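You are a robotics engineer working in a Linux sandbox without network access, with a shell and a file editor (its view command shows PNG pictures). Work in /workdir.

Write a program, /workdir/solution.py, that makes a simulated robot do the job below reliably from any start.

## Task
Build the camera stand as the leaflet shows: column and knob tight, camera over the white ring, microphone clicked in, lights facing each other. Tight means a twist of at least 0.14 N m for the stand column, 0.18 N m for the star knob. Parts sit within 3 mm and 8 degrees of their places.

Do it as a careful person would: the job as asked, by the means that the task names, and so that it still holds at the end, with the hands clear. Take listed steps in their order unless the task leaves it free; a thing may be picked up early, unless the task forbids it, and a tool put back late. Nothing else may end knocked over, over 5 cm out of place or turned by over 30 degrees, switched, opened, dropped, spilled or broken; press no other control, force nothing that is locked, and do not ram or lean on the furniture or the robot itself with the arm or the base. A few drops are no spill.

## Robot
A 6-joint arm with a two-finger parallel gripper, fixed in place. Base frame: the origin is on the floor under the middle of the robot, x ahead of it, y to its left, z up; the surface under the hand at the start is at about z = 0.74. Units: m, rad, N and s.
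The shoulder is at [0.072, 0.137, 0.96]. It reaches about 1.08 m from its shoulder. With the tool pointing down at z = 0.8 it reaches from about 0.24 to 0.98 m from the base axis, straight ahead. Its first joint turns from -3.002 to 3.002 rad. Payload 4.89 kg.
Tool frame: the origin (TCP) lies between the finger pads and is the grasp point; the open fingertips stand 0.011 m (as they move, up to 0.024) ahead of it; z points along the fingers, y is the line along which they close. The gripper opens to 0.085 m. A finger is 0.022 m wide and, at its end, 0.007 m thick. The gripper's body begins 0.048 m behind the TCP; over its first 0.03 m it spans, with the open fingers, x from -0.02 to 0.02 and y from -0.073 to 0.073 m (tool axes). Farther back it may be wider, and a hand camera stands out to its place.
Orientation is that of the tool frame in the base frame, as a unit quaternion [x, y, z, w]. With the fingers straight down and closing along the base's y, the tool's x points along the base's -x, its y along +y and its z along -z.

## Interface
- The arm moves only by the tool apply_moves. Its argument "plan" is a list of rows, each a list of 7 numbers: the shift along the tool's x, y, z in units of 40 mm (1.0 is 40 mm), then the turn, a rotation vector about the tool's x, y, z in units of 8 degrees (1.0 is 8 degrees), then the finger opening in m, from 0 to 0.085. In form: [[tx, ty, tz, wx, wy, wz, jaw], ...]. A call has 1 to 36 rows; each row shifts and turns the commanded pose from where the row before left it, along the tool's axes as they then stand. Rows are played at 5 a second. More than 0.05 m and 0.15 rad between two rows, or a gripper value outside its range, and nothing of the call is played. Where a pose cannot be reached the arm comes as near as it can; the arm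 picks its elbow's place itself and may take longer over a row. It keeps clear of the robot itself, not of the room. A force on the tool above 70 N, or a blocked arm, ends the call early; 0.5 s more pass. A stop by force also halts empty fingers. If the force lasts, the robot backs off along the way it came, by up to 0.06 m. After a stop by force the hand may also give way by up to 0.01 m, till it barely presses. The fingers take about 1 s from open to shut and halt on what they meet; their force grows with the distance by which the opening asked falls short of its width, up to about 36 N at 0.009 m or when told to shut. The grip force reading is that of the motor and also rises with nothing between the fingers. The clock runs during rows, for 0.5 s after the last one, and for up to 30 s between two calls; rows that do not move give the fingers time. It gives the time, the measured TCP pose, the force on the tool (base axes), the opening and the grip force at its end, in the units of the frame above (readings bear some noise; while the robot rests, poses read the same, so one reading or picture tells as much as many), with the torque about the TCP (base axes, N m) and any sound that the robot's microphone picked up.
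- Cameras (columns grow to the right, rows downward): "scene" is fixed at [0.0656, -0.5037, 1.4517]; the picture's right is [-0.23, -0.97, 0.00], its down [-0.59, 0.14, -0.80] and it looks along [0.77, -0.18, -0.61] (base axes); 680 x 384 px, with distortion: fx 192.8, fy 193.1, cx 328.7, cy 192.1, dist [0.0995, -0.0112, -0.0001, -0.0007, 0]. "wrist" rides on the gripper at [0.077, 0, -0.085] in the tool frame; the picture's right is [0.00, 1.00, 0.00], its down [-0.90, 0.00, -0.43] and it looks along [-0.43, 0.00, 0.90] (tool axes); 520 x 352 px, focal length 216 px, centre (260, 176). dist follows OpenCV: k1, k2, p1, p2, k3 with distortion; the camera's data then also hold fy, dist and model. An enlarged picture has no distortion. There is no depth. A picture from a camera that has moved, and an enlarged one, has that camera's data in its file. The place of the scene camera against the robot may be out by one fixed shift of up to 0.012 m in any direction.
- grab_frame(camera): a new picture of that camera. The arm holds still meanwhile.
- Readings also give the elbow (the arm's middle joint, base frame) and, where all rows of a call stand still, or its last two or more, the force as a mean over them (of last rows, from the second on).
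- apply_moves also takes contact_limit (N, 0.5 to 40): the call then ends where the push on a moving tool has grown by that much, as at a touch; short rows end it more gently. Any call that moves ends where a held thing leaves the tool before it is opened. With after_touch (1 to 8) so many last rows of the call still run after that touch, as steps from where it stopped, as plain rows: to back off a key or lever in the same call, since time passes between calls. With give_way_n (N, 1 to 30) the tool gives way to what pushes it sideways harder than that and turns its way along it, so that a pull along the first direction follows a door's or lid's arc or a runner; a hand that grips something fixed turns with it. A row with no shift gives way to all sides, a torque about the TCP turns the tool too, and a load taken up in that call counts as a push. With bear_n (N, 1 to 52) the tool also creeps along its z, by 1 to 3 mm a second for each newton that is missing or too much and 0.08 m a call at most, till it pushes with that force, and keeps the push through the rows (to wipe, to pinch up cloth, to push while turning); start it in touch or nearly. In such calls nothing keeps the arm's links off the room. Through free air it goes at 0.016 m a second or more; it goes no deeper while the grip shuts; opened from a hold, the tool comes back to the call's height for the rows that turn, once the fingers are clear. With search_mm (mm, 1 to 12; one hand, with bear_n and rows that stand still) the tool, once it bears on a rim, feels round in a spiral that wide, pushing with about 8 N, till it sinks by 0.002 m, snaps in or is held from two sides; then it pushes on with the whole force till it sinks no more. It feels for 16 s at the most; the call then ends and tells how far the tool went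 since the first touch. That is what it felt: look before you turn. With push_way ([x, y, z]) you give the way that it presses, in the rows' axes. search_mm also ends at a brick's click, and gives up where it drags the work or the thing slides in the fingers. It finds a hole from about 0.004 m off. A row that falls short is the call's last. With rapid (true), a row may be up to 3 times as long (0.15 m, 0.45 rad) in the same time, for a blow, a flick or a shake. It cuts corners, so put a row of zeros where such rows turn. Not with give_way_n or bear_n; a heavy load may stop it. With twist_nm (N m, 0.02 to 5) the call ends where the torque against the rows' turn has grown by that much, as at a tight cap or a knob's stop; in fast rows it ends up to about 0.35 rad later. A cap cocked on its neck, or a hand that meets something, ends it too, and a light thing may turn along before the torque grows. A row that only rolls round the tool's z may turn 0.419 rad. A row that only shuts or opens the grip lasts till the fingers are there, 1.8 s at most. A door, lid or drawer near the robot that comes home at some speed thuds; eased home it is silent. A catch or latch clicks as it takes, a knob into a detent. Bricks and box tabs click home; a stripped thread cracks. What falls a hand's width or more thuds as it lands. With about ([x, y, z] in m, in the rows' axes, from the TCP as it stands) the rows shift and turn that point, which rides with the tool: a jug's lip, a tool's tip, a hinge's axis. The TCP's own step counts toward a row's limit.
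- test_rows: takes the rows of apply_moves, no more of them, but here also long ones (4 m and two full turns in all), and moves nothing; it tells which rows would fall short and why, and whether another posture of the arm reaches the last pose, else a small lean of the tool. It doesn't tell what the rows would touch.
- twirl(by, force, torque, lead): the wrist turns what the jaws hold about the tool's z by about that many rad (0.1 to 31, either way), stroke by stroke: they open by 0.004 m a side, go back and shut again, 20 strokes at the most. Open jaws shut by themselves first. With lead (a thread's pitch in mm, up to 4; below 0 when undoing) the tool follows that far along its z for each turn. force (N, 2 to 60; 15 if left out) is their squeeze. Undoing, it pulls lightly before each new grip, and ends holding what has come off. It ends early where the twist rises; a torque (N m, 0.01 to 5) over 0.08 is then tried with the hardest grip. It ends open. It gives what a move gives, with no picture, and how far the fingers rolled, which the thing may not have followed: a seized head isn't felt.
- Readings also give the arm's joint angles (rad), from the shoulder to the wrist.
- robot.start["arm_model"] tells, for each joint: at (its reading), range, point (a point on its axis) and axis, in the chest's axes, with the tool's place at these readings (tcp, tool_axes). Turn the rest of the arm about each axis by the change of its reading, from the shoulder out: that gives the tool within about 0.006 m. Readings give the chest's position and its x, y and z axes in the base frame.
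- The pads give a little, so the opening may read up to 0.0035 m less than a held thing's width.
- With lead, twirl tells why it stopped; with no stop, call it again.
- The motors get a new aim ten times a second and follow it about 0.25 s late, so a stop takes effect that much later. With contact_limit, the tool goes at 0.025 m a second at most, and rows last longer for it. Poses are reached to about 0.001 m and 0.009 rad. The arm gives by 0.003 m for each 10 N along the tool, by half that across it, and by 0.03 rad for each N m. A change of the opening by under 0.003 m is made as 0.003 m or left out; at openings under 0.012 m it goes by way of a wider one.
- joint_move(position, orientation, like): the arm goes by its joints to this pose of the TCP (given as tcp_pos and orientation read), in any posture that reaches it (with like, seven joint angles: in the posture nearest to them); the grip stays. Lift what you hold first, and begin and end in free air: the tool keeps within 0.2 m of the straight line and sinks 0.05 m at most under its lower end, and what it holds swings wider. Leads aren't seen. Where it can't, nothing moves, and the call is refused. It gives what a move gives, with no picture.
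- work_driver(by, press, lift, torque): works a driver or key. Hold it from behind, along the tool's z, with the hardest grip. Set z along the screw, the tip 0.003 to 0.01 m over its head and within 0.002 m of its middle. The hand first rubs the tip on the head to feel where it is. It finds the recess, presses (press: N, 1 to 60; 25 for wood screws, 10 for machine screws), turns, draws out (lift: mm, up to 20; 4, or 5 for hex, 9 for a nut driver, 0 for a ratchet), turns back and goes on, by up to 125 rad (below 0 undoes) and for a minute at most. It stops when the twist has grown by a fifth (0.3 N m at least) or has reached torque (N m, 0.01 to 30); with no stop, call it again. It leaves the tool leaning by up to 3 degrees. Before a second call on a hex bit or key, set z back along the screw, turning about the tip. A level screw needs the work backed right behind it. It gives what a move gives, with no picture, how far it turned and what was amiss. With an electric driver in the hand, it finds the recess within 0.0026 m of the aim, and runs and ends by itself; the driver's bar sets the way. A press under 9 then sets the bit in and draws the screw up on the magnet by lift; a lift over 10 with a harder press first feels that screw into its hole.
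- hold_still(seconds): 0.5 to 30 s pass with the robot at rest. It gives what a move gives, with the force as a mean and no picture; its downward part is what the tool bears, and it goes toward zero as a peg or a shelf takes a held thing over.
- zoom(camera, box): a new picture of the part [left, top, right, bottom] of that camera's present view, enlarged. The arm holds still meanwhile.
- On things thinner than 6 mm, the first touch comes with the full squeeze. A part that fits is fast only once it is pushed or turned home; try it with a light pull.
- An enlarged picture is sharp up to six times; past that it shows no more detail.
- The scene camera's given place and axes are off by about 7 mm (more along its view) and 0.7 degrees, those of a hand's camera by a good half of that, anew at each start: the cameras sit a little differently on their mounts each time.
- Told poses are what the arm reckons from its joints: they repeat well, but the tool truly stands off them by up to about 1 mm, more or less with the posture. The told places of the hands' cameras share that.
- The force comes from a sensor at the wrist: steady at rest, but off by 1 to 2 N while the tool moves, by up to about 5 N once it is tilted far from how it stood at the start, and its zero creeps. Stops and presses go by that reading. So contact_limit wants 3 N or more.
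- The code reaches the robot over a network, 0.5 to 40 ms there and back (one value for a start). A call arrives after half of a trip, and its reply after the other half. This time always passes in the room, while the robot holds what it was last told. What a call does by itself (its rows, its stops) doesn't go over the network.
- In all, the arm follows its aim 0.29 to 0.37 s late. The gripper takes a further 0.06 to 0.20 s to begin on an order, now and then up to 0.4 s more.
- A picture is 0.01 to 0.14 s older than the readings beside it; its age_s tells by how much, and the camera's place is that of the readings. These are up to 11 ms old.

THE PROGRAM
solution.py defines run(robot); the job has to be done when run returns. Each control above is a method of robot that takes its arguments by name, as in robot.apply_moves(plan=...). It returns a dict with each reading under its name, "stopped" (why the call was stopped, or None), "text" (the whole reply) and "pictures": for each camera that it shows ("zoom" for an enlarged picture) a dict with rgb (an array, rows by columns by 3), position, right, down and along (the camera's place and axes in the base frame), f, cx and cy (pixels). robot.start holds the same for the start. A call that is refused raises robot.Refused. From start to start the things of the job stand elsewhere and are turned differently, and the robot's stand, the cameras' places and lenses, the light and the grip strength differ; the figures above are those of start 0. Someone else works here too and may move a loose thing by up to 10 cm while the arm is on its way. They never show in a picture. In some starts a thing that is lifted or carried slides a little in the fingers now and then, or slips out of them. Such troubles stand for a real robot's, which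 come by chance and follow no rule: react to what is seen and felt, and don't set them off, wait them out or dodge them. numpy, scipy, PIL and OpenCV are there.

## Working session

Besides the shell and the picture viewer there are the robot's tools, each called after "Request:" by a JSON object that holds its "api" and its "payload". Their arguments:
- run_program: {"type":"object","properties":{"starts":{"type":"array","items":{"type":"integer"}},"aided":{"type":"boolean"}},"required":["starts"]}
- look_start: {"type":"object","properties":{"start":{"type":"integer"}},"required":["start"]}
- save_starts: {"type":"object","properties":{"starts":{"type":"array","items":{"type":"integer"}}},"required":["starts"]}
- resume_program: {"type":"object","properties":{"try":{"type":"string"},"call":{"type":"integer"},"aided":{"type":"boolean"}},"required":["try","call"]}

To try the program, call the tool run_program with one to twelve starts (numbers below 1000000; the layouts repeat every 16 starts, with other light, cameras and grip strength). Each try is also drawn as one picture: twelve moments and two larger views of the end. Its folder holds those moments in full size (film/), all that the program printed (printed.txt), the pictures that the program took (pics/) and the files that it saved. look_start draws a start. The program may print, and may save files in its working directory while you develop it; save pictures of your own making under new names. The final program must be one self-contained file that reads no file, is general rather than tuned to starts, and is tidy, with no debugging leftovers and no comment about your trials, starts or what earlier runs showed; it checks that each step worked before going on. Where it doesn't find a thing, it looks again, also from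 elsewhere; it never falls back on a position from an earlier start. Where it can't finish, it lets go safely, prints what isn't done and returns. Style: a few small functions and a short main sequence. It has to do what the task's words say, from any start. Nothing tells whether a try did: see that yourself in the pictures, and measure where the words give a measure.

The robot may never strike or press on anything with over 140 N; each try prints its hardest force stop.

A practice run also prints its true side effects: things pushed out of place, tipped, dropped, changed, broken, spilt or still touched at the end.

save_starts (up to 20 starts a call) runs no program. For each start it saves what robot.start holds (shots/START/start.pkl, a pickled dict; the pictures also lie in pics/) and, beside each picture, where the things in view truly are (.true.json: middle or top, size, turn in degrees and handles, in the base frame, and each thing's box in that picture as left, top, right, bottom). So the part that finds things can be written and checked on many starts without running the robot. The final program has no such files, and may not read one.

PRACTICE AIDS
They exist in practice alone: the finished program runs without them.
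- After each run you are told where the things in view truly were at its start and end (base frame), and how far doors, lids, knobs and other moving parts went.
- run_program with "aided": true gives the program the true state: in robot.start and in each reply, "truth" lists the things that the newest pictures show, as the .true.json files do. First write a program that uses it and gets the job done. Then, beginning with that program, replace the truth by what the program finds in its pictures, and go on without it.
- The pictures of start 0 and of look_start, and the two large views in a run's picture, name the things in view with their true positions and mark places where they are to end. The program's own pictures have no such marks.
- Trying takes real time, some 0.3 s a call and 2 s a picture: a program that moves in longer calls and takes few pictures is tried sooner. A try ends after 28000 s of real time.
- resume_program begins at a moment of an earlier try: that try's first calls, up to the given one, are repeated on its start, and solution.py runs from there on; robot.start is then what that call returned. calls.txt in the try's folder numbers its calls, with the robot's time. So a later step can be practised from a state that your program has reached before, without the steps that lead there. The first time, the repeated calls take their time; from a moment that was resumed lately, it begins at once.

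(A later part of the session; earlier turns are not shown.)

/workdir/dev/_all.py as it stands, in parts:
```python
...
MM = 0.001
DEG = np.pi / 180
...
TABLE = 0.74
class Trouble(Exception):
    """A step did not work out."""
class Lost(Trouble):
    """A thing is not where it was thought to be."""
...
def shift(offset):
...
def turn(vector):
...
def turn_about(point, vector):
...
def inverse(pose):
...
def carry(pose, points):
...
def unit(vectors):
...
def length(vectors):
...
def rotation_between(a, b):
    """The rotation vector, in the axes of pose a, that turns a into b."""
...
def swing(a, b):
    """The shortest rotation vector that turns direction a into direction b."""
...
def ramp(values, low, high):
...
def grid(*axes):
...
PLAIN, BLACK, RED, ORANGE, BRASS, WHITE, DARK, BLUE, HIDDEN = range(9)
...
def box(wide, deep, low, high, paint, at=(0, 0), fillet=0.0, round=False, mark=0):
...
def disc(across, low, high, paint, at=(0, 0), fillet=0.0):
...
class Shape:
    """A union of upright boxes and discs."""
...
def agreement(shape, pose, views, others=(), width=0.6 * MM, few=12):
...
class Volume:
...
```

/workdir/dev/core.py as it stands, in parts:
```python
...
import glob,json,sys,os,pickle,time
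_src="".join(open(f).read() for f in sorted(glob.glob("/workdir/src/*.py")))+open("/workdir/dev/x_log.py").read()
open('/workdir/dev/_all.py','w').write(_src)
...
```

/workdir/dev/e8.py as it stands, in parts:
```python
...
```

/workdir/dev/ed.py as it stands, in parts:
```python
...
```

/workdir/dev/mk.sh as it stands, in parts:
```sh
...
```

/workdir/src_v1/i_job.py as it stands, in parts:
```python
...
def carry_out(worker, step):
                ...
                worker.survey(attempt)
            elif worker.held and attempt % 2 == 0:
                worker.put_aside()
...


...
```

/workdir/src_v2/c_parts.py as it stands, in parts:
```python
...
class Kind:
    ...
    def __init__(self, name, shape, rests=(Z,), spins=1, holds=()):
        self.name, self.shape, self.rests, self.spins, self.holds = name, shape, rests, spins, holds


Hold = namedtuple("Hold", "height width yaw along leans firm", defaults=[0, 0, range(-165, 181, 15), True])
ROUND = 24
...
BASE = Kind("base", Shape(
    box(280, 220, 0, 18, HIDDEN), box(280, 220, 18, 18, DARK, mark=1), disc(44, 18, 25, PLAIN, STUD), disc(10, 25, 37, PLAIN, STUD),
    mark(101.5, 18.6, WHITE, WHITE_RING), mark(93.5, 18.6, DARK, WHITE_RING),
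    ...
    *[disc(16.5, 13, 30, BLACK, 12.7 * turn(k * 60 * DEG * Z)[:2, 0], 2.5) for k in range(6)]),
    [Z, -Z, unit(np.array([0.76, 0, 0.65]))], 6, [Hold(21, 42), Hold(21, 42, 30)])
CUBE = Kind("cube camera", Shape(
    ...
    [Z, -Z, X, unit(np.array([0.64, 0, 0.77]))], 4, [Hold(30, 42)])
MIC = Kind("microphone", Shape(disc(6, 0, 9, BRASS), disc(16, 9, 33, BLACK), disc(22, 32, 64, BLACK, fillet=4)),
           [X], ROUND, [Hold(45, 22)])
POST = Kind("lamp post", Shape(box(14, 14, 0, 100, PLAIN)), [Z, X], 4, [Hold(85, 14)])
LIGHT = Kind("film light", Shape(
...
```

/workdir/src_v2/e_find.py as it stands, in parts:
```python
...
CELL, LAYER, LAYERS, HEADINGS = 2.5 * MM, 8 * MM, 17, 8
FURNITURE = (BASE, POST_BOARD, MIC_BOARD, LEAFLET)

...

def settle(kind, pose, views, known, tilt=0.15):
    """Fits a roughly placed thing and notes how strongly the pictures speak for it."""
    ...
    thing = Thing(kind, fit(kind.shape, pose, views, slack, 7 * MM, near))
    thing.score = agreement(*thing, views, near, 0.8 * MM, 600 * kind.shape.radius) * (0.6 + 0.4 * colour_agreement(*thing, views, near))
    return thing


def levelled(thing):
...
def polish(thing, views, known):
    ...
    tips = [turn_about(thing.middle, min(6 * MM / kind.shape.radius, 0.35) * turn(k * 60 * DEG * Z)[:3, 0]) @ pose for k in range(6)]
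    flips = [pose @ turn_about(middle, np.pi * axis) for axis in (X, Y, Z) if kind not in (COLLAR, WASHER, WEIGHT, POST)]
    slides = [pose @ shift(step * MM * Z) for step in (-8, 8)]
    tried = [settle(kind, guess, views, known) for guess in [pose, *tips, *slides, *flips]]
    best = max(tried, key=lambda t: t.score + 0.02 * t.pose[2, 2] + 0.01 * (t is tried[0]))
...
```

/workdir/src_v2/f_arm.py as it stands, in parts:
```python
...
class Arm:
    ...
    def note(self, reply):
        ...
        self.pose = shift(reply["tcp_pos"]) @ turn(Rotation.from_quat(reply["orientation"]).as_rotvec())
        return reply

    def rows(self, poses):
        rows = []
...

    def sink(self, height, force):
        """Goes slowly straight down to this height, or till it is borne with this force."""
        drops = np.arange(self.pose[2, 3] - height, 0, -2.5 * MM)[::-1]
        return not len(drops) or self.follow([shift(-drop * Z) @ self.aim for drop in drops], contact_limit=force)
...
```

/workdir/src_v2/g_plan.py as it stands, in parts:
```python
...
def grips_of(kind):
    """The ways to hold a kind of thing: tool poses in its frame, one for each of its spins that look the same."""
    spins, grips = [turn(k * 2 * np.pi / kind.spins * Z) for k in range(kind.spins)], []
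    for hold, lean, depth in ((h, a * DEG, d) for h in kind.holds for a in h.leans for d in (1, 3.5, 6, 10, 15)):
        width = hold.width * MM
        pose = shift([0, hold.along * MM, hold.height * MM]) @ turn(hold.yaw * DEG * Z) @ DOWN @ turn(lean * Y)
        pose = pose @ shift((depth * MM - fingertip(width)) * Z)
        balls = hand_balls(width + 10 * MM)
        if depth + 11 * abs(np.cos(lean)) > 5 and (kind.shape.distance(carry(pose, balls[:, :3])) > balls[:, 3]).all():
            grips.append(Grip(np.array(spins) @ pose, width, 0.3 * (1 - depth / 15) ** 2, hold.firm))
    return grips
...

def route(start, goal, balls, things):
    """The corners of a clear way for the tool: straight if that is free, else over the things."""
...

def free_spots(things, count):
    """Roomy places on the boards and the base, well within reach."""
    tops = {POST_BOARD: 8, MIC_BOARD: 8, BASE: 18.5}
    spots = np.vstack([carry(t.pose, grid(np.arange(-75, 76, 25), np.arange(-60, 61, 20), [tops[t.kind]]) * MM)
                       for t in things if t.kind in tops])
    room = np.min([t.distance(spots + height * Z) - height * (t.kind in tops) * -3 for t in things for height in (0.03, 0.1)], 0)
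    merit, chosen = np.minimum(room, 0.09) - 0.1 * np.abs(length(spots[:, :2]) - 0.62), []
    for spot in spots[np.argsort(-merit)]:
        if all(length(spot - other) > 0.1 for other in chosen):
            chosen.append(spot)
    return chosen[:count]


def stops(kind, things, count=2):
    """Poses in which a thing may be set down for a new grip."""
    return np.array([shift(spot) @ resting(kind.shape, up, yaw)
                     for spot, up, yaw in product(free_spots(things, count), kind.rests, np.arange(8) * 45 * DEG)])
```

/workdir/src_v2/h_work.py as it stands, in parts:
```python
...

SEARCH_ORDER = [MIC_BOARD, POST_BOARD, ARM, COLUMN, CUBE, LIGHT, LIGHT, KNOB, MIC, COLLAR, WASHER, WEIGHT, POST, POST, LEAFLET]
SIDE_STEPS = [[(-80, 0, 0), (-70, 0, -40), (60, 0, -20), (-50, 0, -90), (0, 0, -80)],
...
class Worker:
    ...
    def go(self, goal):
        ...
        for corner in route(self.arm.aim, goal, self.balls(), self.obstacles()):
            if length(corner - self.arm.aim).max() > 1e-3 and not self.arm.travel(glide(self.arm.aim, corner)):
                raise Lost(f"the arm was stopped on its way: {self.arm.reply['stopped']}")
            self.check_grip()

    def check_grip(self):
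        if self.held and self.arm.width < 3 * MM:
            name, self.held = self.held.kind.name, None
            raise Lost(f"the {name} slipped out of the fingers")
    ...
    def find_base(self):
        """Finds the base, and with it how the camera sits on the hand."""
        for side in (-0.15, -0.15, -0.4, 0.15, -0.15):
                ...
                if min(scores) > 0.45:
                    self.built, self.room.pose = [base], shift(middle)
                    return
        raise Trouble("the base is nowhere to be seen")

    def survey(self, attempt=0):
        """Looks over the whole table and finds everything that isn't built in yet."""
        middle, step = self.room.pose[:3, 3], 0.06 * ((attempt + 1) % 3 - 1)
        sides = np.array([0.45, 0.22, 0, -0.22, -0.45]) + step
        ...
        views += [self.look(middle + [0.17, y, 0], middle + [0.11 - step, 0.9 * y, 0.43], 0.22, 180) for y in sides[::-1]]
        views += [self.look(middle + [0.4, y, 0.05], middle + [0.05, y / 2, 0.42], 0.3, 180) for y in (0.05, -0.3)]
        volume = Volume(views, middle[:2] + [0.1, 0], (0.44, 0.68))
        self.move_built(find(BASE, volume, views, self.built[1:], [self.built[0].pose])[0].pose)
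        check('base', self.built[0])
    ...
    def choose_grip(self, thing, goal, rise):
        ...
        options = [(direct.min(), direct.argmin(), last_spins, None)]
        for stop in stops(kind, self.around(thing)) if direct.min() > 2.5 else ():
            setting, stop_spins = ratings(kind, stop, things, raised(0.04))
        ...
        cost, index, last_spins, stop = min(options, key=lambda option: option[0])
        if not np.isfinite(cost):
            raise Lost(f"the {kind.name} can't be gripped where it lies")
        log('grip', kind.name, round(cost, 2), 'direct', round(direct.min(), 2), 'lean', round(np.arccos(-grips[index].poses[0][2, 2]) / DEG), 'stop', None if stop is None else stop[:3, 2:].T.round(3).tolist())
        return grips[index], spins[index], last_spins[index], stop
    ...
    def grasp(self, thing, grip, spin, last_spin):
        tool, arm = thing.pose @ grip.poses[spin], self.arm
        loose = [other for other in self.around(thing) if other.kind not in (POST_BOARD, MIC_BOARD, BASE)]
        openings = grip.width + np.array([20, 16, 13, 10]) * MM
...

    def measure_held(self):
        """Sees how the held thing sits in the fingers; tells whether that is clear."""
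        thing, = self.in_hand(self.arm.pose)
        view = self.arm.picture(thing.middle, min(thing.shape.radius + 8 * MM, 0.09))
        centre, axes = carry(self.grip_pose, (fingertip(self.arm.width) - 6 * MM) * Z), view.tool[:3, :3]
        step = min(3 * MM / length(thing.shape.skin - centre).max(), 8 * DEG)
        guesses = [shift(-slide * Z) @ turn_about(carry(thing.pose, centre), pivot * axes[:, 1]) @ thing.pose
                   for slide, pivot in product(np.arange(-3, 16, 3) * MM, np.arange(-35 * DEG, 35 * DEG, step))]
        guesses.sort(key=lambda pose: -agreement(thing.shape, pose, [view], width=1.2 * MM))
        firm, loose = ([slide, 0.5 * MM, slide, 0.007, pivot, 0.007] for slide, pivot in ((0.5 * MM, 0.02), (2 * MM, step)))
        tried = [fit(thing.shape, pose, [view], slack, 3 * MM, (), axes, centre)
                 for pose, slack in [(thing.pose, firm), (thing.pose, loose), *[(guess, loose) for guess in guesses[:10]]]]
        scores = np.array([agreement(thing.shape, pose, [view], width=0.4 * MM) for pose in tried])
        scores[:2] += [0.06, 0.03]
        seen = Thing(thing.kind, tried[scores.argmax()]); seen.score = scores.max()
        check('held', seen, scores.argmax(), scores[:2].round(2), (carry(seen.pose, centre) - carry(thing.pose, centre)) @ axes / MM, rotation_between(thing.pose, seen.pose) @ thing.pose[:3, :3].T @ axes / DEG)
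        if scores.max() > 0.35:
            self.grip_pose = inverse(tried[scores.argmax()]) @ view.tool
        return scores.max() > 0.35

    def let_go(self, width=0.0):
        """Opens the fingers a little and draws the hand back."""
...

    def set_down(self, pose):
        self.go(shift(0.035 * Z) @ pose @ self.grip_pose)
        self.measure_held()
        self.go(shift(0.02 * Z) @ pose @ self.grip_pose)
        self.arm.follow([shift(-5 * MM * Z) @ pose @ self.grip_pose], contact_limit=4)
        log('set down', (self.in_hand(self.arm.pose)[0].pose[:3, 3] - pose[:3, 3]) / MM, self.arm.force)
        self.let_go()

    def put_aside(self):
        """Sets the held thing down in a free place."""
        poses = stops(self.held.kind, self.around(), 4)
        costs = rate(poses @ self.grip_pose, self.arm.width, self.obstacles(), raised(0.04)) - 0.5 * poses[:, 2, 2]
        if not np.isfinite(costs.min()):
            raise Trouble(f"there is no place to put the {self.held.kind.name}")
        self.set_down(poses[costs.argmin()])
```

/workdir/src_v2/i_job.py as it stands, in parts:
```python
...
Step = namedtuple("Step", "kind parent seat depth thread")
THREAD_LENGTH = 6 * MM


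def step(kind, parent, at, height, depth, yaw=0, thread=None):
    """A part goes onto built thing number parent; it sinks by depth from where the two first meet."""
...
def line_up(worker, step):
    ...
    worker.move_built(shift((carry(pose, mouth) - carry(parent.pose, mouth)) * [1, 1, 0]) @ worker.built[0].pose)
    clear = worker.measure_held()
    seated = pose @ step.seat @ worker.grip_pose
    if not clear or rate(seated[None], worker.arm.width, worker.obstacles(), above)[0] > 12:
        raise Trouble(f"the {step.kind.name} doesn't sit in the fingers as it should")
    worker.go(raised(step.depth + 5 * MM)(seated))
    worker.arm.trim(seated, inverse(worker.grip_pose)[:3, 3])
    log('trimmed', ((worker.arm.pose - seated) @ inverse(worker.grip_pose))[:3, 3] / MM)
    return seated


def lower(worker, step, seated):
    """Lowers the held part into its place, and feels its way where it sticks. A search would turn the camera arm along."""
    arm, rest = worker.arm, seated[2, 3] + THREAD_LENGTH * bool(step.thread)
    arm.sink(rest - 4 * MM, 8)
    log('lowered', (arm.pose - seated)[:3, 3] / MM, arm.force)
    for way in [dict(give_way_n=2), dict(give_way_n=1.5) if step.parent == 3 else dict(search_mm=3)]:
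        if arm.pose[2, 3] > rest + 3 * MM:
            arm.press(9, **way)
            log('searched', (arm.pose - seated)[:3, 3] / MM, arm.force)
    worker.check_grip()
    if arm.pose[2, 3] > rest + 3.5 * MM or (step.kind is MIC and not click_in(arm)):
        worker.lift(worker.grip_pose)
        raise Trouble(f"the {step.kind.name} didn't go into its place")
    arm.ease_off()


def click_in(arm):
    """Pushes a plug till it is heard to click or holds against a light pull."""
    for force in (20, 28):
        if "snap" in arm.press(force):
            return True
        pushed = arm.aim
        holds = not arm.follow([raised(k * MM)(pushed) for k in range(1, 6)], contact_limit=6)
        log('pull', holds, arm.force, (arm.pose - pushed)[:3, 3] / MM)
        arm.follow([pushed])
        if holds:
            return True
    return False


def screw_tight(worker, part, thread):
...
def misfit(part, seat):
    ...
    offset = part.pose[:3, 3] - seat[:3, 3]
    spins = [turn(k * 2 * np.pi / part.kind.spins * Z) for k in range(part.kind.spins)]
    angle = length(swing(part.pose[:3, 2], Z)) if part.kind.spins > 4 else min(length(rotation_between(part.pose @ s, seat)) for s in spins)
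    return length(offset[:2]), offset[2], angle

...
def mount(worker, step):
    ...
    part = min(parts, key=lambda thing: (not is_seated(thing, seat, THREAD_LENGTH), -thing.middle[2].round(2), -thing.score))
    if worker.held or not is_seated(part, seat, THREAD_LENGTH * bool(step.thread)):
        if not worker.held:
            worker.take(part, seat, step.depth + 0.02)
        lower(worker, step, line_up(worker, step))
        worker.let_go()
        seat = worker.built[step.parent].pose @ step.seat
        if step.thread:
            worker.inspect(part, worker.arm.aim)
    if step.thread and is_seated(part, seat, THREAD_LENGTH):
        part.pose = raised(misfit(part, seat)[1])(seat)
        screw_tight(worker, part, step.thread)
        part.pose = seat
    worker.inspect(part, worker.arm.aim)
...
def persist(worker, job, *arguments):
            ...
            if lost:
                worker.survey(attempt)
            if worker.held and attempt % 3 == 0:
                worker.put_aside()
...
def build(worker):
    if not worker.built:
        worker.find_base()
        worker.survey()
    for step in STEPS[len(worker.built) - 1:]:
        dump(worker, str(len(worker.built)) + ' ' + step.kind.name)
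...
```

View /workdir/pics/o.png

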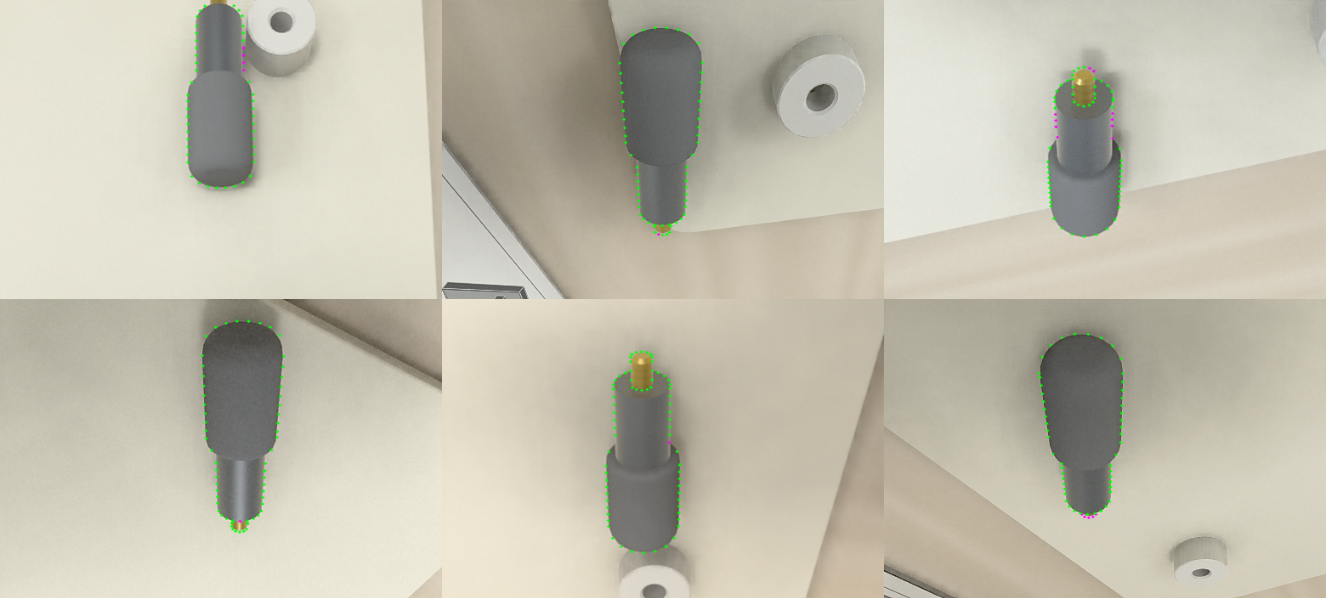

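```bash
cd /workdir/dev; cat > /tmp/fix1.py <<'E'
import sys; sys.path.insert(0,'/workdir/dev')
from ed import *
edit('src/c_parts.py',
('Hold = namedtuple("Hold", "height width yaw along leans firm", defaults=[0, 0, range(-165, 181, 15), True])',
 '# A place for the fingers on a part. One that isn\'t firm only serves to fetch the part.\nHold = namedtuple("Hold", "height width yaw along leans firm endwise", defaults=[0, 0, range(-165, 181, 15), True, False])'),
('''MIC = Kind("microphone", Shape(disc(6, 0, 9, BRASS), disc(16, 9, 33, BLACK), disc(22, 32, 64, BLACK, fillet=4)),
           [X], ROUND, [Hold(45, 22)])''',
'''MIC = Kind("microphone", Shape(
    disc(6, 0, 9, BRASS), disc(16, 9, 33, BLACK), disc(22, 32, 50, BLACK, fillet=3), disc(22, 40, 64, BLACK, fillet=6.5)),
    [X], ROUND, [Hold(45, 22), *[Hold(32, 64, 0, side, [90], False, True) for side in (-5, 0, 5)]])'''))
edit('src/e_find.py',
('FURNITURE = (BASE, POST_BOARD, MIC_BOARD, LEAFLET)','SLABS = (BASE, POST_BOARD, MIC_BOARD)\nFURNITURE = (*SLABS, LEAFLET)'),
('''def settle(kind''','''def heights(points, things):
    """How high points are over the table, a board or the base."""
    floor = np.full(len(points), TABLE)
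    for slab in (thing for thing in things if thing.kind in SLABS):
        half = slab.shape.halves[0]
        floor[(np.abs(carry(inverse(slab.pose), points)[:, :2]) < half[:2] - 4 * MM).all(1)] = TABLE + 2 * half[2]
    return points[:, 2] - floor


def settle(kind'''),
('''colour_agreement(*thing, views, near))
''','''colour_agreement(*thing, views, near))
    if kind not in FURNITURE:
        thing.score *= ramp(heights(thing.skin(), near).min(), -9 * MM, -3 * MM)
'''),
('''    flips = [pose @ turn_about(middle, np.pi * axis) for axis in (X, Y, Z) if kind not in (COLLAR, WASHER, WEIGHT, POST)]
''','''    flips = [pose @ turn_about(middle, np.pi * axis) for axis in (X, Y, Z) if kind not in (COLLAR, WASHER, WEIGHT, POST)]
    flips += [pose @ turn_about(kind.shape.centres[1], np.pi * X)] if kind in (KNOB, CUBE, LIGHT) else []
'''))
edit('src/g_plan.py',
('''turn(hold.yaw * DEG * Z) @ DOWN @ turn(lean * Y)
        pose = pose @ shift((depth * MM - fingertip(width)) * Z)''','''turn(hold.yaw * DEG * Z) @ turn(hold.endwise * 90 * DEG * X)
        pose = pose @ DOWN @ turn(lean * Y) @ shift((depth * MM - fingertip(width)) * Z)'''))
between('src/g_plan.py','def route(','def free_spots','''def spare_room(corners, balls, things):
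    """By how much a way keeps clearer of the things than it must; near its ends it may be as close as they are."""
    path, ends = np.concatenate([glide(a, b, 0.01, 0.05) for a, b in zip(corners, corners[1:])]), np.array([corners[0], corners[-1]])
    if posture(path)[0].min() < min(0.03, posture(ends[0])[0] - 0.02):
        return -np.inf
    need = np.min([np.minimum(gap - 1.5 * MM + 0.15 * length(path[:, :3, 3] - end[:3, 3]), 20 * MM)
                   for gap, end in zip(clearance(ends, balls, things), ends)], 0)
    return (clearance(path, balls, things) - need).min()


def way_out(tool, balls, things):
    """A roomier pose that the tool gets to from a tight place in a straight line."""
    ways = [-tool[:3, 2], *unit(grid([-1, 0, 1], [-1, 0, 1], [0.2, 1]))]
    return max((shift(far * way) @ tool for far in (0.05, 0.1) for way in ways),
               key=lambda out: 10 * min(spare_room([tool, out], balls, things), 0) + min(clearance(out[None], balls, things)[0], 0.03))


def ways(start, goal):
    """Yields the corners of ways between two poses: the straight one, then ever higher ones."""
    yield [start, goal]
    for rise, (pull, upright) in product((0, 0.04, 0.09, 0.15, 0.22), ((0, 0), (0.15, 0), (0.3, 0.5), (0.5, 1))):
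        height = max(start[2, 3], goal[2, 3]) + rise
        over = [shift([*(end[:3, 3] + pull * (HOME - end[:3, 3]))[:2], height]) @ turn(upright * swing(end[:3, 2], -Z)) @
                shift(-end[:3, 3]) @ end for end in (start, goal)]
        yield [start, *over, goal]


def route(start, goal, balls, things):
    """The corners of a clear way for the tool."""
    best, most = None, -6 * MM
    for tight in (False, True):
        for corners in ways(*(way_out(end, balls, things) if tight else end for end in (start, goal))):
            spare = spare_room([start, *corners, goal], balls, things)
            if spare > most:
                best, most = [*corners, goal], spare
            if spare > 0:
                return best
    if best is None:
        raise Trouble("there is no clear way for the hand")
    return best


''')
between('src/g_plan.py','def free_spots',None,'''def free_spots(things, count):
    """Roomy places on the boards and the base, well within reach."""
    spots = np.vstack([carry(slab.pose, grid(np.arange(-75, 76, 25) * MM, np.arange(-60, 61, 20) * MM, [2 * slab.shape.halves[0, 2]]))
                       for slab in things if slab.kind in SLABS])
    room = np.min([t.distance(spots + height * Z) + 3 * height * (t.kind in SLABS) for t in things for height in (0.03, 0.1)], 0)
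    merit, chosen = np.minimum(room, 0.09) - 0.1 * np.abs(length(spots[:, :2]) - 0.62), []
    for spot in spots[np.argsort(-merit)]:
        if all(length(spot - other) > 0.1 for other in chosen):
            chosen.append(spot)
    return chosen[:count]


def stops(kind, ups, things, count):
    """Poses in which a thing may be set down with one of these sides up."""
    return np.array([shift(spot) @ resting(kind.shape, up, yaw)
                     for spot, up, yaw in product(free_spots(things, count), ups, np.arange(8) * 45 * DEG)])

''')
edit('src/c_parts.py',('box(280, 220, 0, 18, HIDDEN)','box(280, 220, 0, 18.3, HIDDEN)'))
edit('src/h_work.py',
('SEARCH_ORDER = [MIC_BOARD, POST_BOARD, ARM, COLUMN, CUBE, LIGHT, LIGHT, KNOB, MIC, COLLAR, WASHER, WEIGHT, POST, POST, LEAFLET]',
 'SEARCH_ORDER = [MIC_BOARD, POST_BOARD, LEAFLET, ARM, COLUMN, CUBE, LIGHT, LIGHT, KNOB, MIC, COLLAR, WASHER, WEIGHT, POST, POST]'),
('''            if length(corner - self.arm.aim).max() > 1e-3 and not self.arm.travel(glide(self.arm.aim, corner)):
                raise Lost(f"the arm was stopped on its way: {self.arm.reply['stopped']}")
            self.check_grip()
''','''            if length(corner - self.arm.aim).max() > 1e-3 and not self.arm.travel(glide(self.arm.aim, corner)):
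                reason = self.arm.reply["stopped"]
                self.arm.set_jaw(self.arm.jaw)
                self.check_grip()
                raise Lost(f"the arm was stopped on its way: {reason}")
            self.check_grip()
'''),
('''                    self.built, self.room.pose = [base], shift(middle)
                    return
''','''                    self.built, self.room.pose = [base], shift(middle)
                    return views
'''),
('''        """Finds the base, and with it how the camera sits on the hand."""''','''        """Finds the base, and with it how the camera sits on the hand; returns the pictures."""'''),
('''    def survey(self, attempt=0):
        """Looks over the whole table and finds everything that isn't built in yet."""
''','''    def overview(self, attempt=0):
        """Pictures of the whole table, from other places at each attempt."""
'''),
('''        views += [self.look(middle + [0.4, y, 0.05], middle + [0.05, y / 2, 0.42], 0.3, 180) for y in (0.05, -0.3)]
        volume = Volume(views, middle[:2] + [0.1, 0], (0.44, 0.68))
''','''        return views + [self.look(middle + [0.4, y, 0.05], middle + [0.05, y / 2, 0.42], 0.3, 180) for y in (0.05, -0.3)]

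    def take_stock(self):
        """Finds the base and all parts; the wide pictures refine what is known of the camera."""
        near, wide = self.find_base(), self.overview()
        self.built[0].pose = calibrate(*self.built[0], near + wide)
        log('recalibrated', me())
        self.identify(wide)

    def identify(self, views):
        """Finds everything that isn't built in yet."""
        volume = Volume(views, self.room.pose[:2, 3] + [0.1, 0], (0.44, 0.68))
'''),
('for stop in stops(kind, self.around(thing)) if','for stop in stops(kind, kind.rests, self.around(thing), 2) if'),
('''        if not np.isfinite(cost):
            raise Lost''','''        if not np.isfinite(cost):
            self.doubted.append(Thing(kind, thing.pose))
            raise Lost'''),
('if other.kind not in (POST_BOARD, MIC_BOARD, BASE)]','if other.kind not in SLABS]'))
between('src/h_work.py','    def measure_held','    def let_go','''    def measure_held(self):
        """Sees how the held thing sits in the fingers. One picture tells little, so only a clear slide is believed."""
        thing, = self.in_hand(self.arm.pose)
        view = self.arm.picture(thing.middle, min(thing.shape.radius + 8 * MM, 0.09))
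        centre, axes = carry(self.grip_pose, (fingertip(self.arm.width) - 6 * MM) * Z), view.tool[:3, :3]
        step = min(3 * MM / length(thing.shape.skin - centre).max(), 8 * DEG)
        guesses = [shift(-slide * Z) @ turn_about(carry(thing.pose, centre), pivot * axes[:, 1]) @ thing.pose
                   for slide, pivot in product(np.arange(-3, 16, 3) * MM, np.arange(-35 * DEG, 35 * DEG, step))]
        guesses.sort(key=lambda pose: -agreement(thing.shape, pose, [view], width=1.2 * MM))
        firm, loose = ([slide, 0.5 * MM, slide, 0.007, pivot, 0.007] for slide, pivot in ((0.5 * MM, 0.02), (2 * MM, step)))
        tried = [fit(thing.shape, pose, [view], slack, 3 * MM, (), axes, centre)
                 for pose, slack in [(thing.pose, firm), (thing.pose, loose), *[(guess, loose) for guess in guesses[:10]]]]
        scores = np.array([agreement(thing.shape, pose, [view], width=0.4 * MM) for pose in tried])
        raw = scores.copy()
        scores[:2] = scores[:2] * [1.15, 1] + [0.09, 0.03]
        seen = Thing(thing.kind, tried[scores.argmax()]); seen.score = raw[scores.argmax()]
        check('held', seen, scores.argmax(), np.r_[raw[:2], raw.max()].round(2), (carry(seen.pose, centre) - carry(thing.pose, centre)) @ axes / MM, rotation_between(thing.pose, seen.pose) @ thing.pose[:3, :3].T @ axes / DEG)
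        self.grip_pose = inverse(tried[scores.argmax()]) @ view.tool

''')
between('src/h_work.py','    def set_down',None,'''    def set_down(self, pose):
        self.go(shift(0.035 * Z) @ pose @ self.grip_pose)
        self.measure_held()
        self.go(shift(0.02 * Z) @ pose @ self.grip_pose)
        self.arm.sink((pose @ self.grip_pose)[2, 3] - 8 * MM, 4)
        log('set down', (self.in_hand(self.arm.pose)[0].pose[:3, 3] - pose[:3, 3]) / MM, self.arm.force)
        self.let_go()

    def put_aside(self):
        """Sets the held thing down in a free place, if need be leaning as it is held."""
        held, = self.in_hand(self.arm.pose)
        for ups in (held.kind.rests, [held.pose[2, :3]]):
            poses = (stops(held.kind, ups, self.around(), 4)[:, None] @ held.kind.turns).reshape(-1, 4, 4)
            costs = rate(poses @ self.grip_pose, self.arm.width, self.obstacles(), raised(0.04)) - 0.5 * poses[:, 2, 2]
            if np.isfinite(costs.min()):
                return self.set_down(poses[costs.argmin()])
        raise Trouble(f"there is no place to put the {held.kind.name}")

''')
edit('src/c_parts.py',('''self.spins, self.holds = name, shape, rests, spins, holds
''','''self.spins, self.holds = name, shape, rests, spins, holds
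        self.turns = np.array([turn(k * 2 * np.pi / spins * Z) for k in range(spins)])
'''))
edit('src/g_plan.py',('''    spins, grips = [turn(k * 2 * np.pi / kind.spins * Z) for k in range(kind.spins)], []
''','''    grips = []
'''),('Grip(np.array(spins) @ pose,','Grip(kind.turns @ pose,'))
edit('src/f_arm.py',('''    def sink(self, height, force):
        """Goes slowly straight down to this height, or till it is borne with this force."""
        drops = np.arange(self.pose[2, 3] - height, 0, -2.5 * MM)[::-1]''','''    def sink(self, height, force, stride=2.5 * MM):
        """Goes slowly straight down to this height, unless it is borne with this force before; tells whether it got there."""
        drops = np.arange(self.height - height, 0, -stride)[::-1]'''),
('''        return reply

    def rows''','''        self.height = self.pose[2, 3]
        return reply

    def rows'''))
between('src/i_job.py','    clear = worker.measure_held()','def click_in','''    worker.measure_held()
    seated = pose @ step.seat @ worker.grip_pose
    if rate(seated[None], worker.arm.width, worker.obstacles(), above)[0] > 12:
        raise Trouble(f"the {step.kind.name} doesn't sit in the fingers as it should")
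    worker.go(raised(step.depth + 8 * MM)(seated))
    worker.arm.trim(seated, inverse(worker.grip_pose)[:3, 3])
    log('trimmed', ((worker.arm.pose - seated) @ inverse(worker.grip_pose))[:3, 3] / MM)
    return seated


def lower(worker, step, seated):
    """Lowers the held part into its place; where it meets a rim, it is dabbed round about. Tells whether it went in."""
    arm, over, lowest = worker.arm, worker.arm.aim, np.inf
    rest, across = seated[2, 3] + THREAD_LENGTH * bool(step.thread), unit(seated[:3, 1] * [1, 1, 0])
    for forth, side in DABS:
        if forth or side:
            arm.follow([raised(3 * MM)(arm.aim)])
            arm.follow([shift(forth * np.cross(across, Z) + side * across + (arm.aim - over)[2, 3] * Z) @ over], contact_limit=5)
        if arm.sink(min(seated[2, 3] + step.depth, lowest) - 3 * MM, 7, MM):
            arm.sink(rest - 6 * MM, 8)
        log('lowered', (arm.pose - seated)[:3, 3] / MM, arm.force)
        if rest + 3 * MM < arm.height < lowest - 0.7 * MM:
            arm.press(9, give_way_n=2)
            log('searched', (arm.pose - seated)[:3, 3] / MM, arm.force)
        worker.check_grip()
        lowest = min(lowest, arm.height)
        if arm.height < rest + 3.5 * MM and (not step.thread or is_caught(arm)):
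            arm.ease_off()
            return step.kind is not MIC or click_in(arm)
    return False


def is_caught(arm):
    """Feels whether the held part is on its stud: then it can't be moved sideways."""
    low = arm.aim
    arm.follow([raised(1.5 * MM)(low)])
    caught = not arm.follow([arm.aim @ shift(k * 0.5 * MM * Y) for k in range(1, 9)], contact_limit=4)
    log('caught', caught, (inverse(low) @ arm.pose)[:3, 3] / MM, arm.force)
    arm.follow([raised(1.5 * MM)(low), low])
    return caught


''')
edit('src/i_job.py',
('THREAD_LENGTH = 6 * MM\n','''THREAD_LENGTH = 6 * MM
DABS = sorted((((1.5 * i + 0.75 * (j % 2)) * MM, 1.3 * j * MM) for i, j in product(range(-4, 5), range(-2, 3))),
              key=lambda dab: np.hypot(dab[0], 1.7 * dab[1]))[:23]
'''),
('''    spins = [turn(k * 2 * np.pi / part.kind.spins * Z) for k in range(part.kind.spins)]
    angle = length(swing(part.pose[:3, 2], Z)) if part.kind.spins > 4 else min(length(rotation_between(part.pose @ s, seat)) for s in spins)
''','''    angle = min(length(rotation_between(pose, seat)) for pose in part.pose @ part.kind.turns)
    if part.kind.spins > 4:
        angle = length(swing(part.pose[:3, 2], Z))
'''),
('''    if worker.held or not is_seated(part, seat, THREAD_LENGTH * bool(step.thread)):
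        if not worker.held:
            worker.take(part, seat, step.depth + 0.02)
        lower(worker, step, line_up(worker, step))
        worker.let_go()
''','''    if worker.held or step.kind is MIC or not is_seated(part, seat, THREAD_LENGTH * bool(step.thread)):
        if not worker.held:
            worker.take(part, seat, step.depth + 0.02)
        if not lower(worker, step, line_up(worker, step)):
            worker.lift(worker.grip_pose)
            raise Trouble(f"the {step.kind.name} didn't go into its place")
        worker.let_go()
'''),
('''    worker.inspect(part, worker.arm.aim)
    log('misfit', np.array(misfit(part, seat)) / [MM, MM, DEG])
    if not is_seated(part, seat):
        raise Trouble(f"the {step.kind.name} doesn't sit in its place")
''','''    if step.kind is not MIC:
        worker.inspect(part, worker.arm.aim)
        log('misfit', np.array(misfit(part, seat)) / [MM, MM, DEG])
        if not is_seated(part, seat):
            raise Trouble(f"the {step.kind.name} doesn't sit in its place")
'''),
('worker.survey(attempt)','worker.identify(worker.overview(attempt))'),
('attempt % 3 == 0','attempt % 2 == 0'),
('''        worker.find_base()
        worker.survey()
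''','''        worker.take_stock()
'''))
E
python3 /tmp/fix1.py && cat > o1.py <<'E'
from d3 import *
import core,re
class R: pass
def worker():
    r=R(); r.start=pickle.load(open('/workdir/shots/0/start.pkl','rb')); return Worker(r)
if __name__=='__main__':
  core.log=lambda *a:None
  for run in sys.argv[1:]:
    V=[load(f) for f in zooms(run)[:20]]; built,lying=state(run,1); w=worker(); w.built=built[:1]; w.room.pose=shift(built[0].pose[:3,3]); t0=time.time()
    w.built[0].pose=calibrate(*w.built[0],V[2:]); w.identify(V[8:])
    print(run,round(time.time()-t0),' '.join(f"{t.kind.name.split()[-1][:4]} {t.score:.2f}"+(lambda d:f'({d:.0f})' if d>2 else '')(min([length(t.middle-u.middle) for u in lying if u.kind is t.kind]+[.999])/MM) for t in w.lying),flush=True)
E
(python3 o1.py 024_start28 024_start19 024_start20 024_start21 024_start30 024_start25 > /tmp/a.txt & python3 o1.py 024_start17 024_start23 024_start24 024_start26 024_start27 024_start31 > /tmp/b.txt; wait; cat /tmp/a.txt /tmp/b.txt)
```

```text
024_start28 78 boar 0.57 boar 0.44 leaf 0.59(999) arm 0.66 colu 0.56 came 0.45 ligh 0.56(2) ligh 0.48(2) knob 0.61 micr 0.41(5) coll 0.55(2) wash 0.52 coun 0.39(174) post 0.38(4) post 0.36(2)
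024_start19 74 boar 0.66 boar 0.50 leaf 0.60 arm 0.71 colu 0.57 came 0.56 ligh 0.60 ligh 0.55 knob 0.67 micr 0.51 coll 0.66 wash 0.44 coun 0.56 post 0.47 post 0.45
024_start20 85 boar 0.62 boar 0.49 leaf 0.59 arm 0.72 colu 0.58 came 0.53 ligh 0.77 ligh 0.61 knob 0.73 micr 0.63 coll 0.64 wash 0.65 coun 0.61 post 0.52 post 0.47
024_start21 78 boar 0.62 boar 0.40 leaf 0.50 arm 0.60 colu 0.46 came 0.43 ligh 0.51 ligh 0.50 knob 0.58 micr 0.51 coll 0.52 wash 0.51 coun 0.51 post 0.37 post 0.38
024_start30 75 boar 0.67 boar 0.51 leaf 0.63 arm 0.77 colu 0.63 came 0.69 ligh 0.66 ligh 0.69 knob 0.74 micr 0.54 coll 0.52 wash 0.61 coun 0.62 post 0.55 post 0.53
024_start25 75 boar 0.64 boar 0.53 leaf 0.61 arm 0.74 colu 0.63 came 0.67 ligh 0.81 ligh 0.58 knob 0.72 micr 0.58 coll 0.71 wash 0.55 coun 0.60 post 0.57 post 0.55
024_start17 81 boar 0.71 boar 0.50 leaf 0.52 arm 0.75 colu 0.62 came 0.47 ligh 0.65 ligh 0.59 knob 0.71 micr 0.57 coll 0.72 wash 0.60 coun 0.58 post 0.56(2) post 0.48
024_start23 73 boar 0.67 boar 0.54 leaf 0.62 arm 0.76 colu 0.62 came 0.68 ligh 0.68 ligh 0.63 knob 0.76 micr 0.59 coll 0.75 wash 0.55 coun 0.63 post 0.49 post 0.47
024_start24 83 boar 0.61 boar 0.47 leaf 0.60 arm 0.70 colu 0.53 came 0.52 ligh 0.64 ligh 0.50 knob 0.63 micr 0.53 coll 0.70 wash 0.69 coun 0.56 post 0.41 post 0.40
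024_start26 79 boar 0.59 boar 0.47 leaf 0.52 arm 0.68 colu 0.49 came 0.55 ligh 0.55 ligh 0.55 knob 0.58 micr 0.51 coll 0.57 wash 0.60 coun 0.56 post 0.45 post 0.42
024_start27 76 boar 0.67 boar 0.53 leaf 0.62 arm 0.74 colu 0.59 came 0.53 ligh 0.67 ligh 0.72 knob 0.65 micr 0.58 coll 0.72 wash 0.69 coun 0.63 post 0.51 post 0.50
024_start31 72 boar 0.64 boar 0.53 leaf 0.59 arm 0.74 colu 0.30(36) came 0.59 ligh 0.70 ligh 0.66 knob 0.77 micr 0.65 coll 0.78 wash 0.58 coun 0.60 post 0.47 post 0.45
```

```bash
cd /workdir/dev; grep -E "found stand column|inspect stand column" ../runs/024_start31/log.txt | head -2 | cut -c1-150; cat > o2.py <<'E'
from o1 import *
core.log=lambda *a:None
run='024_start31'
V=[load(f) for f in zooms(run)[:20]]; built,lying=state(run,1); base=built[0]; base.pose=calibrate(*base,V[2:]); views=V[8:]
known=[base]+[t for t in lying if t.kind in FURNITURE or t.kind is ARM]
col=[t for t in lying if t.kind is COLUMN][0]
print(col.middle,col.pose[:3,2],heights(col.skin(),known).min(),settle(COLUMN,col.pose,views,known).score)
vol=Volume(views,base.pose[:2,3]+[.1,0],(.44,.68))
for p in islice(vol.candidates(COLUMN,X,3),8):
    t=settle(COLUMN,p,views,known); print((Thing(COLUMN,p).middle-col.middle)/MM,round(p[:3,2]@col.pose[:3,2],2),round(t.score,2),(t.middle-col.middle)/MM,heights(t.skin(),known).min().round(4))
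v=min(views,key=lambda v:length(v.pose[:2,3]-col.middle[:2])); save('/workdir/pics/o.png',draw(v,[col],1.5))
E
python3 o2.py
```

```text
[43 99s] found stand column 0.57 err [1.5 0.6 0.5] tilt 90v89 [0.32]
[53 147s] inspect stand column 0.69 err [0.5 0.7 0.6] tilt 89v89 [-1.021  0.088  0.137]
[0.9295 0.3836 0.7555] [-0.4171  0.9089  0.    ] 0.0004985204715357572 0.5663198902036838
[-1.826   0.5373 -0.5368] 1.0 0.19 [-0.7193  0.3995 -3.5119] -0.0064
[-189.326  -914.4627   -0.5368] -0.08 0.13 [-188.7948 -915.907    -1.7311] -0.006
[-144.326  -889.4627   -0.5368] 0.05 0.08 [-144.6836 -888.8595   -0.4869] -0.0076
[-144.326  -894.4627   -0.5368] -0.08 0.0 [-144.7328 -892.5137   -5.4715] -0.0129
[-229.326  -929.4627   -0.5368] 0.01 0.0 [-228.5633 -927.1425    1.4849] -0.0124
[-11.826   33.0373  -0.5368] -0.99 0.31 [-13.8122  32.9194  -2.1534] -0.0024
[-146.826  -886.9627   15.4632] -0.03 0.4 [-145.7005 -889.9528    7.3593] -0.0017
[-179.326  -906.9627    7.4632] 0.14 0.24 [-180.0722 -906.6802    5.0446] -0.0012
```

```bash
cd /workdir/dev; cat > /tmp/fix2.py <<'E'
import sys; sys.path.insert(0,'/workdir/dev')
from ed import *
between('src/e_find.py','def settle(','def levelled','''def settle(kind, pose, views, known, tilt=0.15):
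    """Fits a roughly placed thing, which may not sink into what it lies on, and notes how strongly the pictures speak for it."""
    near = [other for other in known if other.distance(carry(pose, kind.shape.middle)) < 0.1 + kind.shape.radius]
    flat, free = [5 * MM, 5 * MM, 1e-5, 1e-4, 1e-4, 0.05], [3 * MM] * 3 + [tilt, tilt, 0.15]
    thing = Thing(kind, fit(kind.shape, pose, views, flat if kind in FURNITURE else free, 7 * MM, near))
    if kind not in FURNITURE and heights(thing.skin(), near).min() < -3 * MM:
        thing.pose = fit(kind.shape, shift(-heights(Thing(kind, pose).skin(), near).min() * Z) @ pose, views, flat, 7 * MM, near)
    thing.score = agreement(*thing, views, near, 0.8 * MM, 600 * kind.shape.radius) * (0.6 + 0.4 * colour_agreement(*thing, views, near))
    return thing


''')
E
python3 /tmp/fix2.py; cat > o3.py <<'E'
from o1 import *
from m1 import zc
core.log=lambda *a:None
run='024_start30'
built,lying=state(run,5); w=worker(); w.built=built; w.lying=lying; w.room.pose=shift(built[0].pose[:3,3])
w.identify([load(f) for f in zc(run,301)[-12:]])
k=[t for t in w.lying if t.kind is KNOB][0]; print(k.middle,k.pose[2,2],k.score)
s=polish(k,[load(f) for f in zc(run,313)[-3:]],w.around(k)); print(s.middle,s.pose[2,2],s.score)
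k.pose=s.pose; core.log=print
g,spin,_,stop=w.choose_grip(k,built[1].pose@STEPS[4].seat,.03); w.held=k; w.grip_pose=g.poses[spin]; w.arm.width=.042; t0=time.time()
r=route(raised(.035)(k.pose@w.grip_pose),raised(.035)(stop@w.grip_pose),w.balls(),w.obstacles()); print([c[:3,3] for c in r],time.time()-t0)
E
python3 o3.py & python3 o1.py 024_start31 024_start28; wait
```

```text
[ 0.6034 -0.1039  0.7757] -0.9993888381528891 0.7251284867198743
[ 0.6033 -0.1041  0.7743] -0.9999999999997744 0.7730027397856208
grip star knob 9.77 direct inf lean 150 stop [[-0.0, 0.0, -1.0], [0.613, 0.084, 0.777]]
[array([ 0.6005, -0.0685,  0.8651]), array([0.5609, 0.0741, 0.8196]), array([0.6099, 0.0741, 0.8098])] 1.2486073970794678
024_start31 77 boar 0.64 boar 0.53 leaf 0.59 arm 0.74 colu 0.57 came 0.59 ligh 0.70 ligh 0.66 knob 0.77 micr 0.65 coll 0.78 wash 0.58 coun 0.60 post 0.47 post 0.45
024_start28 79 boar 0.57 boar 0.44 leaf 0.59(999) arm 0.66 colu 0.56 came 0.45 ligh 0.56(2) ligh 0.48(2) knob 0.61 micr 0.41(5) coll 0.57 wash 0.52 coun 0.48(167) post 0.38(4) post 0.36(2)
```

```bash
cd /workdir/dev; cat > p3.py <<'E'
from o1 import *
OUT=[]; core.log=lambda *a:OUT.append(a)
run=sys.argv[1]; rng=np.random.default_rng(int(sys.argv[2]))
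for n in (1,2,3,4,5,6,7,8,9,12):
    built,lying=state(run,n); st=STEPS[n-1]; kind=st.kind; line=kind.name+':'
    for up in kind.rests:
        w=worker(); w.built=built; w.lying=lying; w.room.pose=shift(built[0].pose[:3,3]); th=[t for t in lying if t.kind is kind][0]; t0=time.time()
        for _ in range(200):
            p=shift(built[0].pose[:3,3]+[rng.uniform(-.25,.2),rng.uniform(-.4,.4),0])@resting(kind.shape,up,rng.uniform(0,7))@kind.turns[rng.integers(kind.spins)]
            h=heights(Thing(kind,p).skin(),w.around(th)); p=raised(-h.min())(p); s=Thing(kind,p).skin()
            if gaps(s+.001*Z,np.zeros(len(s)),w.around(th))>0 and np.ptp(h-s[:,2])<.001: break
        th.pose=p; goal=built[st.parent].pose@st.seat; line+=f' |{p[2,2]:.1f}'
        try:
            for i in range(5):
                g,s,s2,stop=w.choose_grip(th,goal,st.depth+.02); line+=f' ({OUT[-1][2]:.1f})'
                if stop is None: break
                th.pose=stop; line+=f'>{stop[2,2]:.1f}'
            else: line+='LOOP'
        except Trouble as e: line+=f'TROUBLE{p[:3,3].round(2)}'
        if time.time()-t0>20: line+=f' t{time.time()-t0:.0f}'
    print(line,flush=True)
E
python3 p3.py 024_start17 1 > /tmp/a.txt & python3 p3.py 024_start23 2 > /tmp/b.txt; wait; cat /tmp/a.txt /tmp/b.txt
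```

```text
stand column: |0.0 (2.7)>0.0 (1.6) |1.0 (0.1)
stop collar: |1.0 (0.3) |0.0 (3.1)>0.0 (1.8)
camera arm: |1.0 (0.3) |-1.0 (8.7)>-1.0 (8.5)>-1.0 (8.5)>-1.0 (8.5)>-1.0 (8.5)>-1.0LOOP |0.0 (3.5)>1.0 (0.3) |0.0 (2.6)>1.0 (0.3)
brass washer: |1.0 (0.6) |0.0 (3.7)>0.0 (2.9)
star knob: |1.0 (0.2) |-1.0 (9.2)>-1.0 (8.8)>-1.0 (8.8)>-1.0 (8.8)>-1.0 (8.8)>-1.0LOOP t24 |0.6 (0.9)
counterweight: |1.0 (0.4) |0.0 (1.9)
cube camera: |1.0 (0.3) |-1.0 (4.1)>0.0 (2.1) |0.0 (1.7)>0.8 (0.7) |0.8 (1.7)>0.8 (0.7)
microphone: |0.0 (1.8)
lamp post: |1.0 (0.1) |0.0 (3.2)
film light: |1.0 (0.2) |-1.0 (4.4)>0.0 (1.8)>1.0 (0.0) |0.0 (2.4) |0.0 (7.2)>0.0 (2.3)>1.0 (0.1) |0.0 (2.8)>0.0 (1.3) |0.0 (2.1)
stand column: |0.0 (2.3) |1.0 (0.3)
stop collar: |1.0 (0.5) |0.0 (2.3)
camera arm: |1.0 (0.3) |-1.0 (11.1)>-1.0 (8.5)>-1.0 (8.5)>-1.0 (8.5)>-1.0 (8.5)>-1.0LOOP |0.0TROUBLE[0.29 0.11 0.77] |0.0 (3.0)>1.0 (0.3)
brass washer: |1.0 (0.6) |0.0 (3.7)>0.0 (3.0)
star knob: |1.0 (0.1) |-1.0 (8.8)>-1.0 (8.8)>-1.0 (8.8)>-1.0 (8.8)>-1.0 (8.8)>-1.0LOOP t26 |0.6 (0.7)
counterweight: |1.0 (0.2) |0.0 (2.8)>0.0 (1.6)
cube camera: |1.0 (1.2) |-1.0 (4.1)>0.0 (1.7)>0.8 (0.7) |0.0 (2.3) |0.8 (0.7)
microphone: |0.0 (1.8)
lamp post: |1.0 (0.0) |0.0 (3.3)
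film light: |1.0 (0.1) |-1.0 (9.1)>0.0 (2.4)>1.0 (0.0) |0.0 (2.4)>0.0 (1.6) |0.0TROUBLE[ 0.33 -0.17  0.75] |0.0 (1.4) |0.0 (1.5)
```

```bash
cd /workdir/dev; python3 - <<'E'
from ed import *
edit('src/c_parts.py',('[Z, -Z, unit(np.array([0.76, 0, 0.65]))], 6,','[Z, -Z, Y, unit(np.array([0, 0.76, 0.65]))], 6,'))
E
sed -i 's/for n in (1,2,3,4,5,6,7,8,9,12)/for n in map(int,sys.argv[3:])/' p3.py; python3 p3.py 024_start17 1 5 & python3 p3.py 024_start23 2 5; wait; cat > p4.py <<'E'
from o1 import *
core.log=print
for run in sys.argv[1:]:
    built,lying=state(run,8); w=worker(); w.built=built; w.lying=lying; w.room.pose=shift(built[0].pose[:3,3]); th=[t for t in lying if t.kind is MIC][0]
    g,s,s2,stop=w.choose_grip(th,built[3].pose@STEPS[7].seat,.03); t=th.pose@g.poses[s]; print(g.width,t[:3,2],clearance(t[None],hand_balls(g.width+.01),w.obstacles(th)))
E
python3 p4.py 024_start19 024_start21 024_start26; cd ..; dev/mk.sh dev/e8.py
```

```text
star knob: |1.0 (0.1) |-1.0 (4.0)>0.0 (1.5) |0.0 (1.5) |0.6 (0.8)
star knob: |1.0 (0.1) |-1.0 (3.9)>0.0 (1.5) |0.0TROUBLE[ 0.37 -0.24  0.76] |0.6 (1.0)
grip microphone 2.9 direct inf lean 90 stop [[0.0, 1.0, 0.0], [0.614, 0.054, 0.758]]
0.064 [-0.0007  0.     -1.    ] [0.0064]
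grip microphone 2.76 direct 5.28 lean 90 stop [[-0.707, 0.707, 0.0], [0.622, 0.204, 0.758]]
0.022 [-0.0007 -0.0005 -1.    ] [0.0031]
grip microphone 2.59 direct 4.5 lean 90 stop [[1.0, -0.0, 0.0], [0.671, 0.084, 0.758]]
0.022 [ 0.0002 -0.0012 -1.    ] [0.0066]
```

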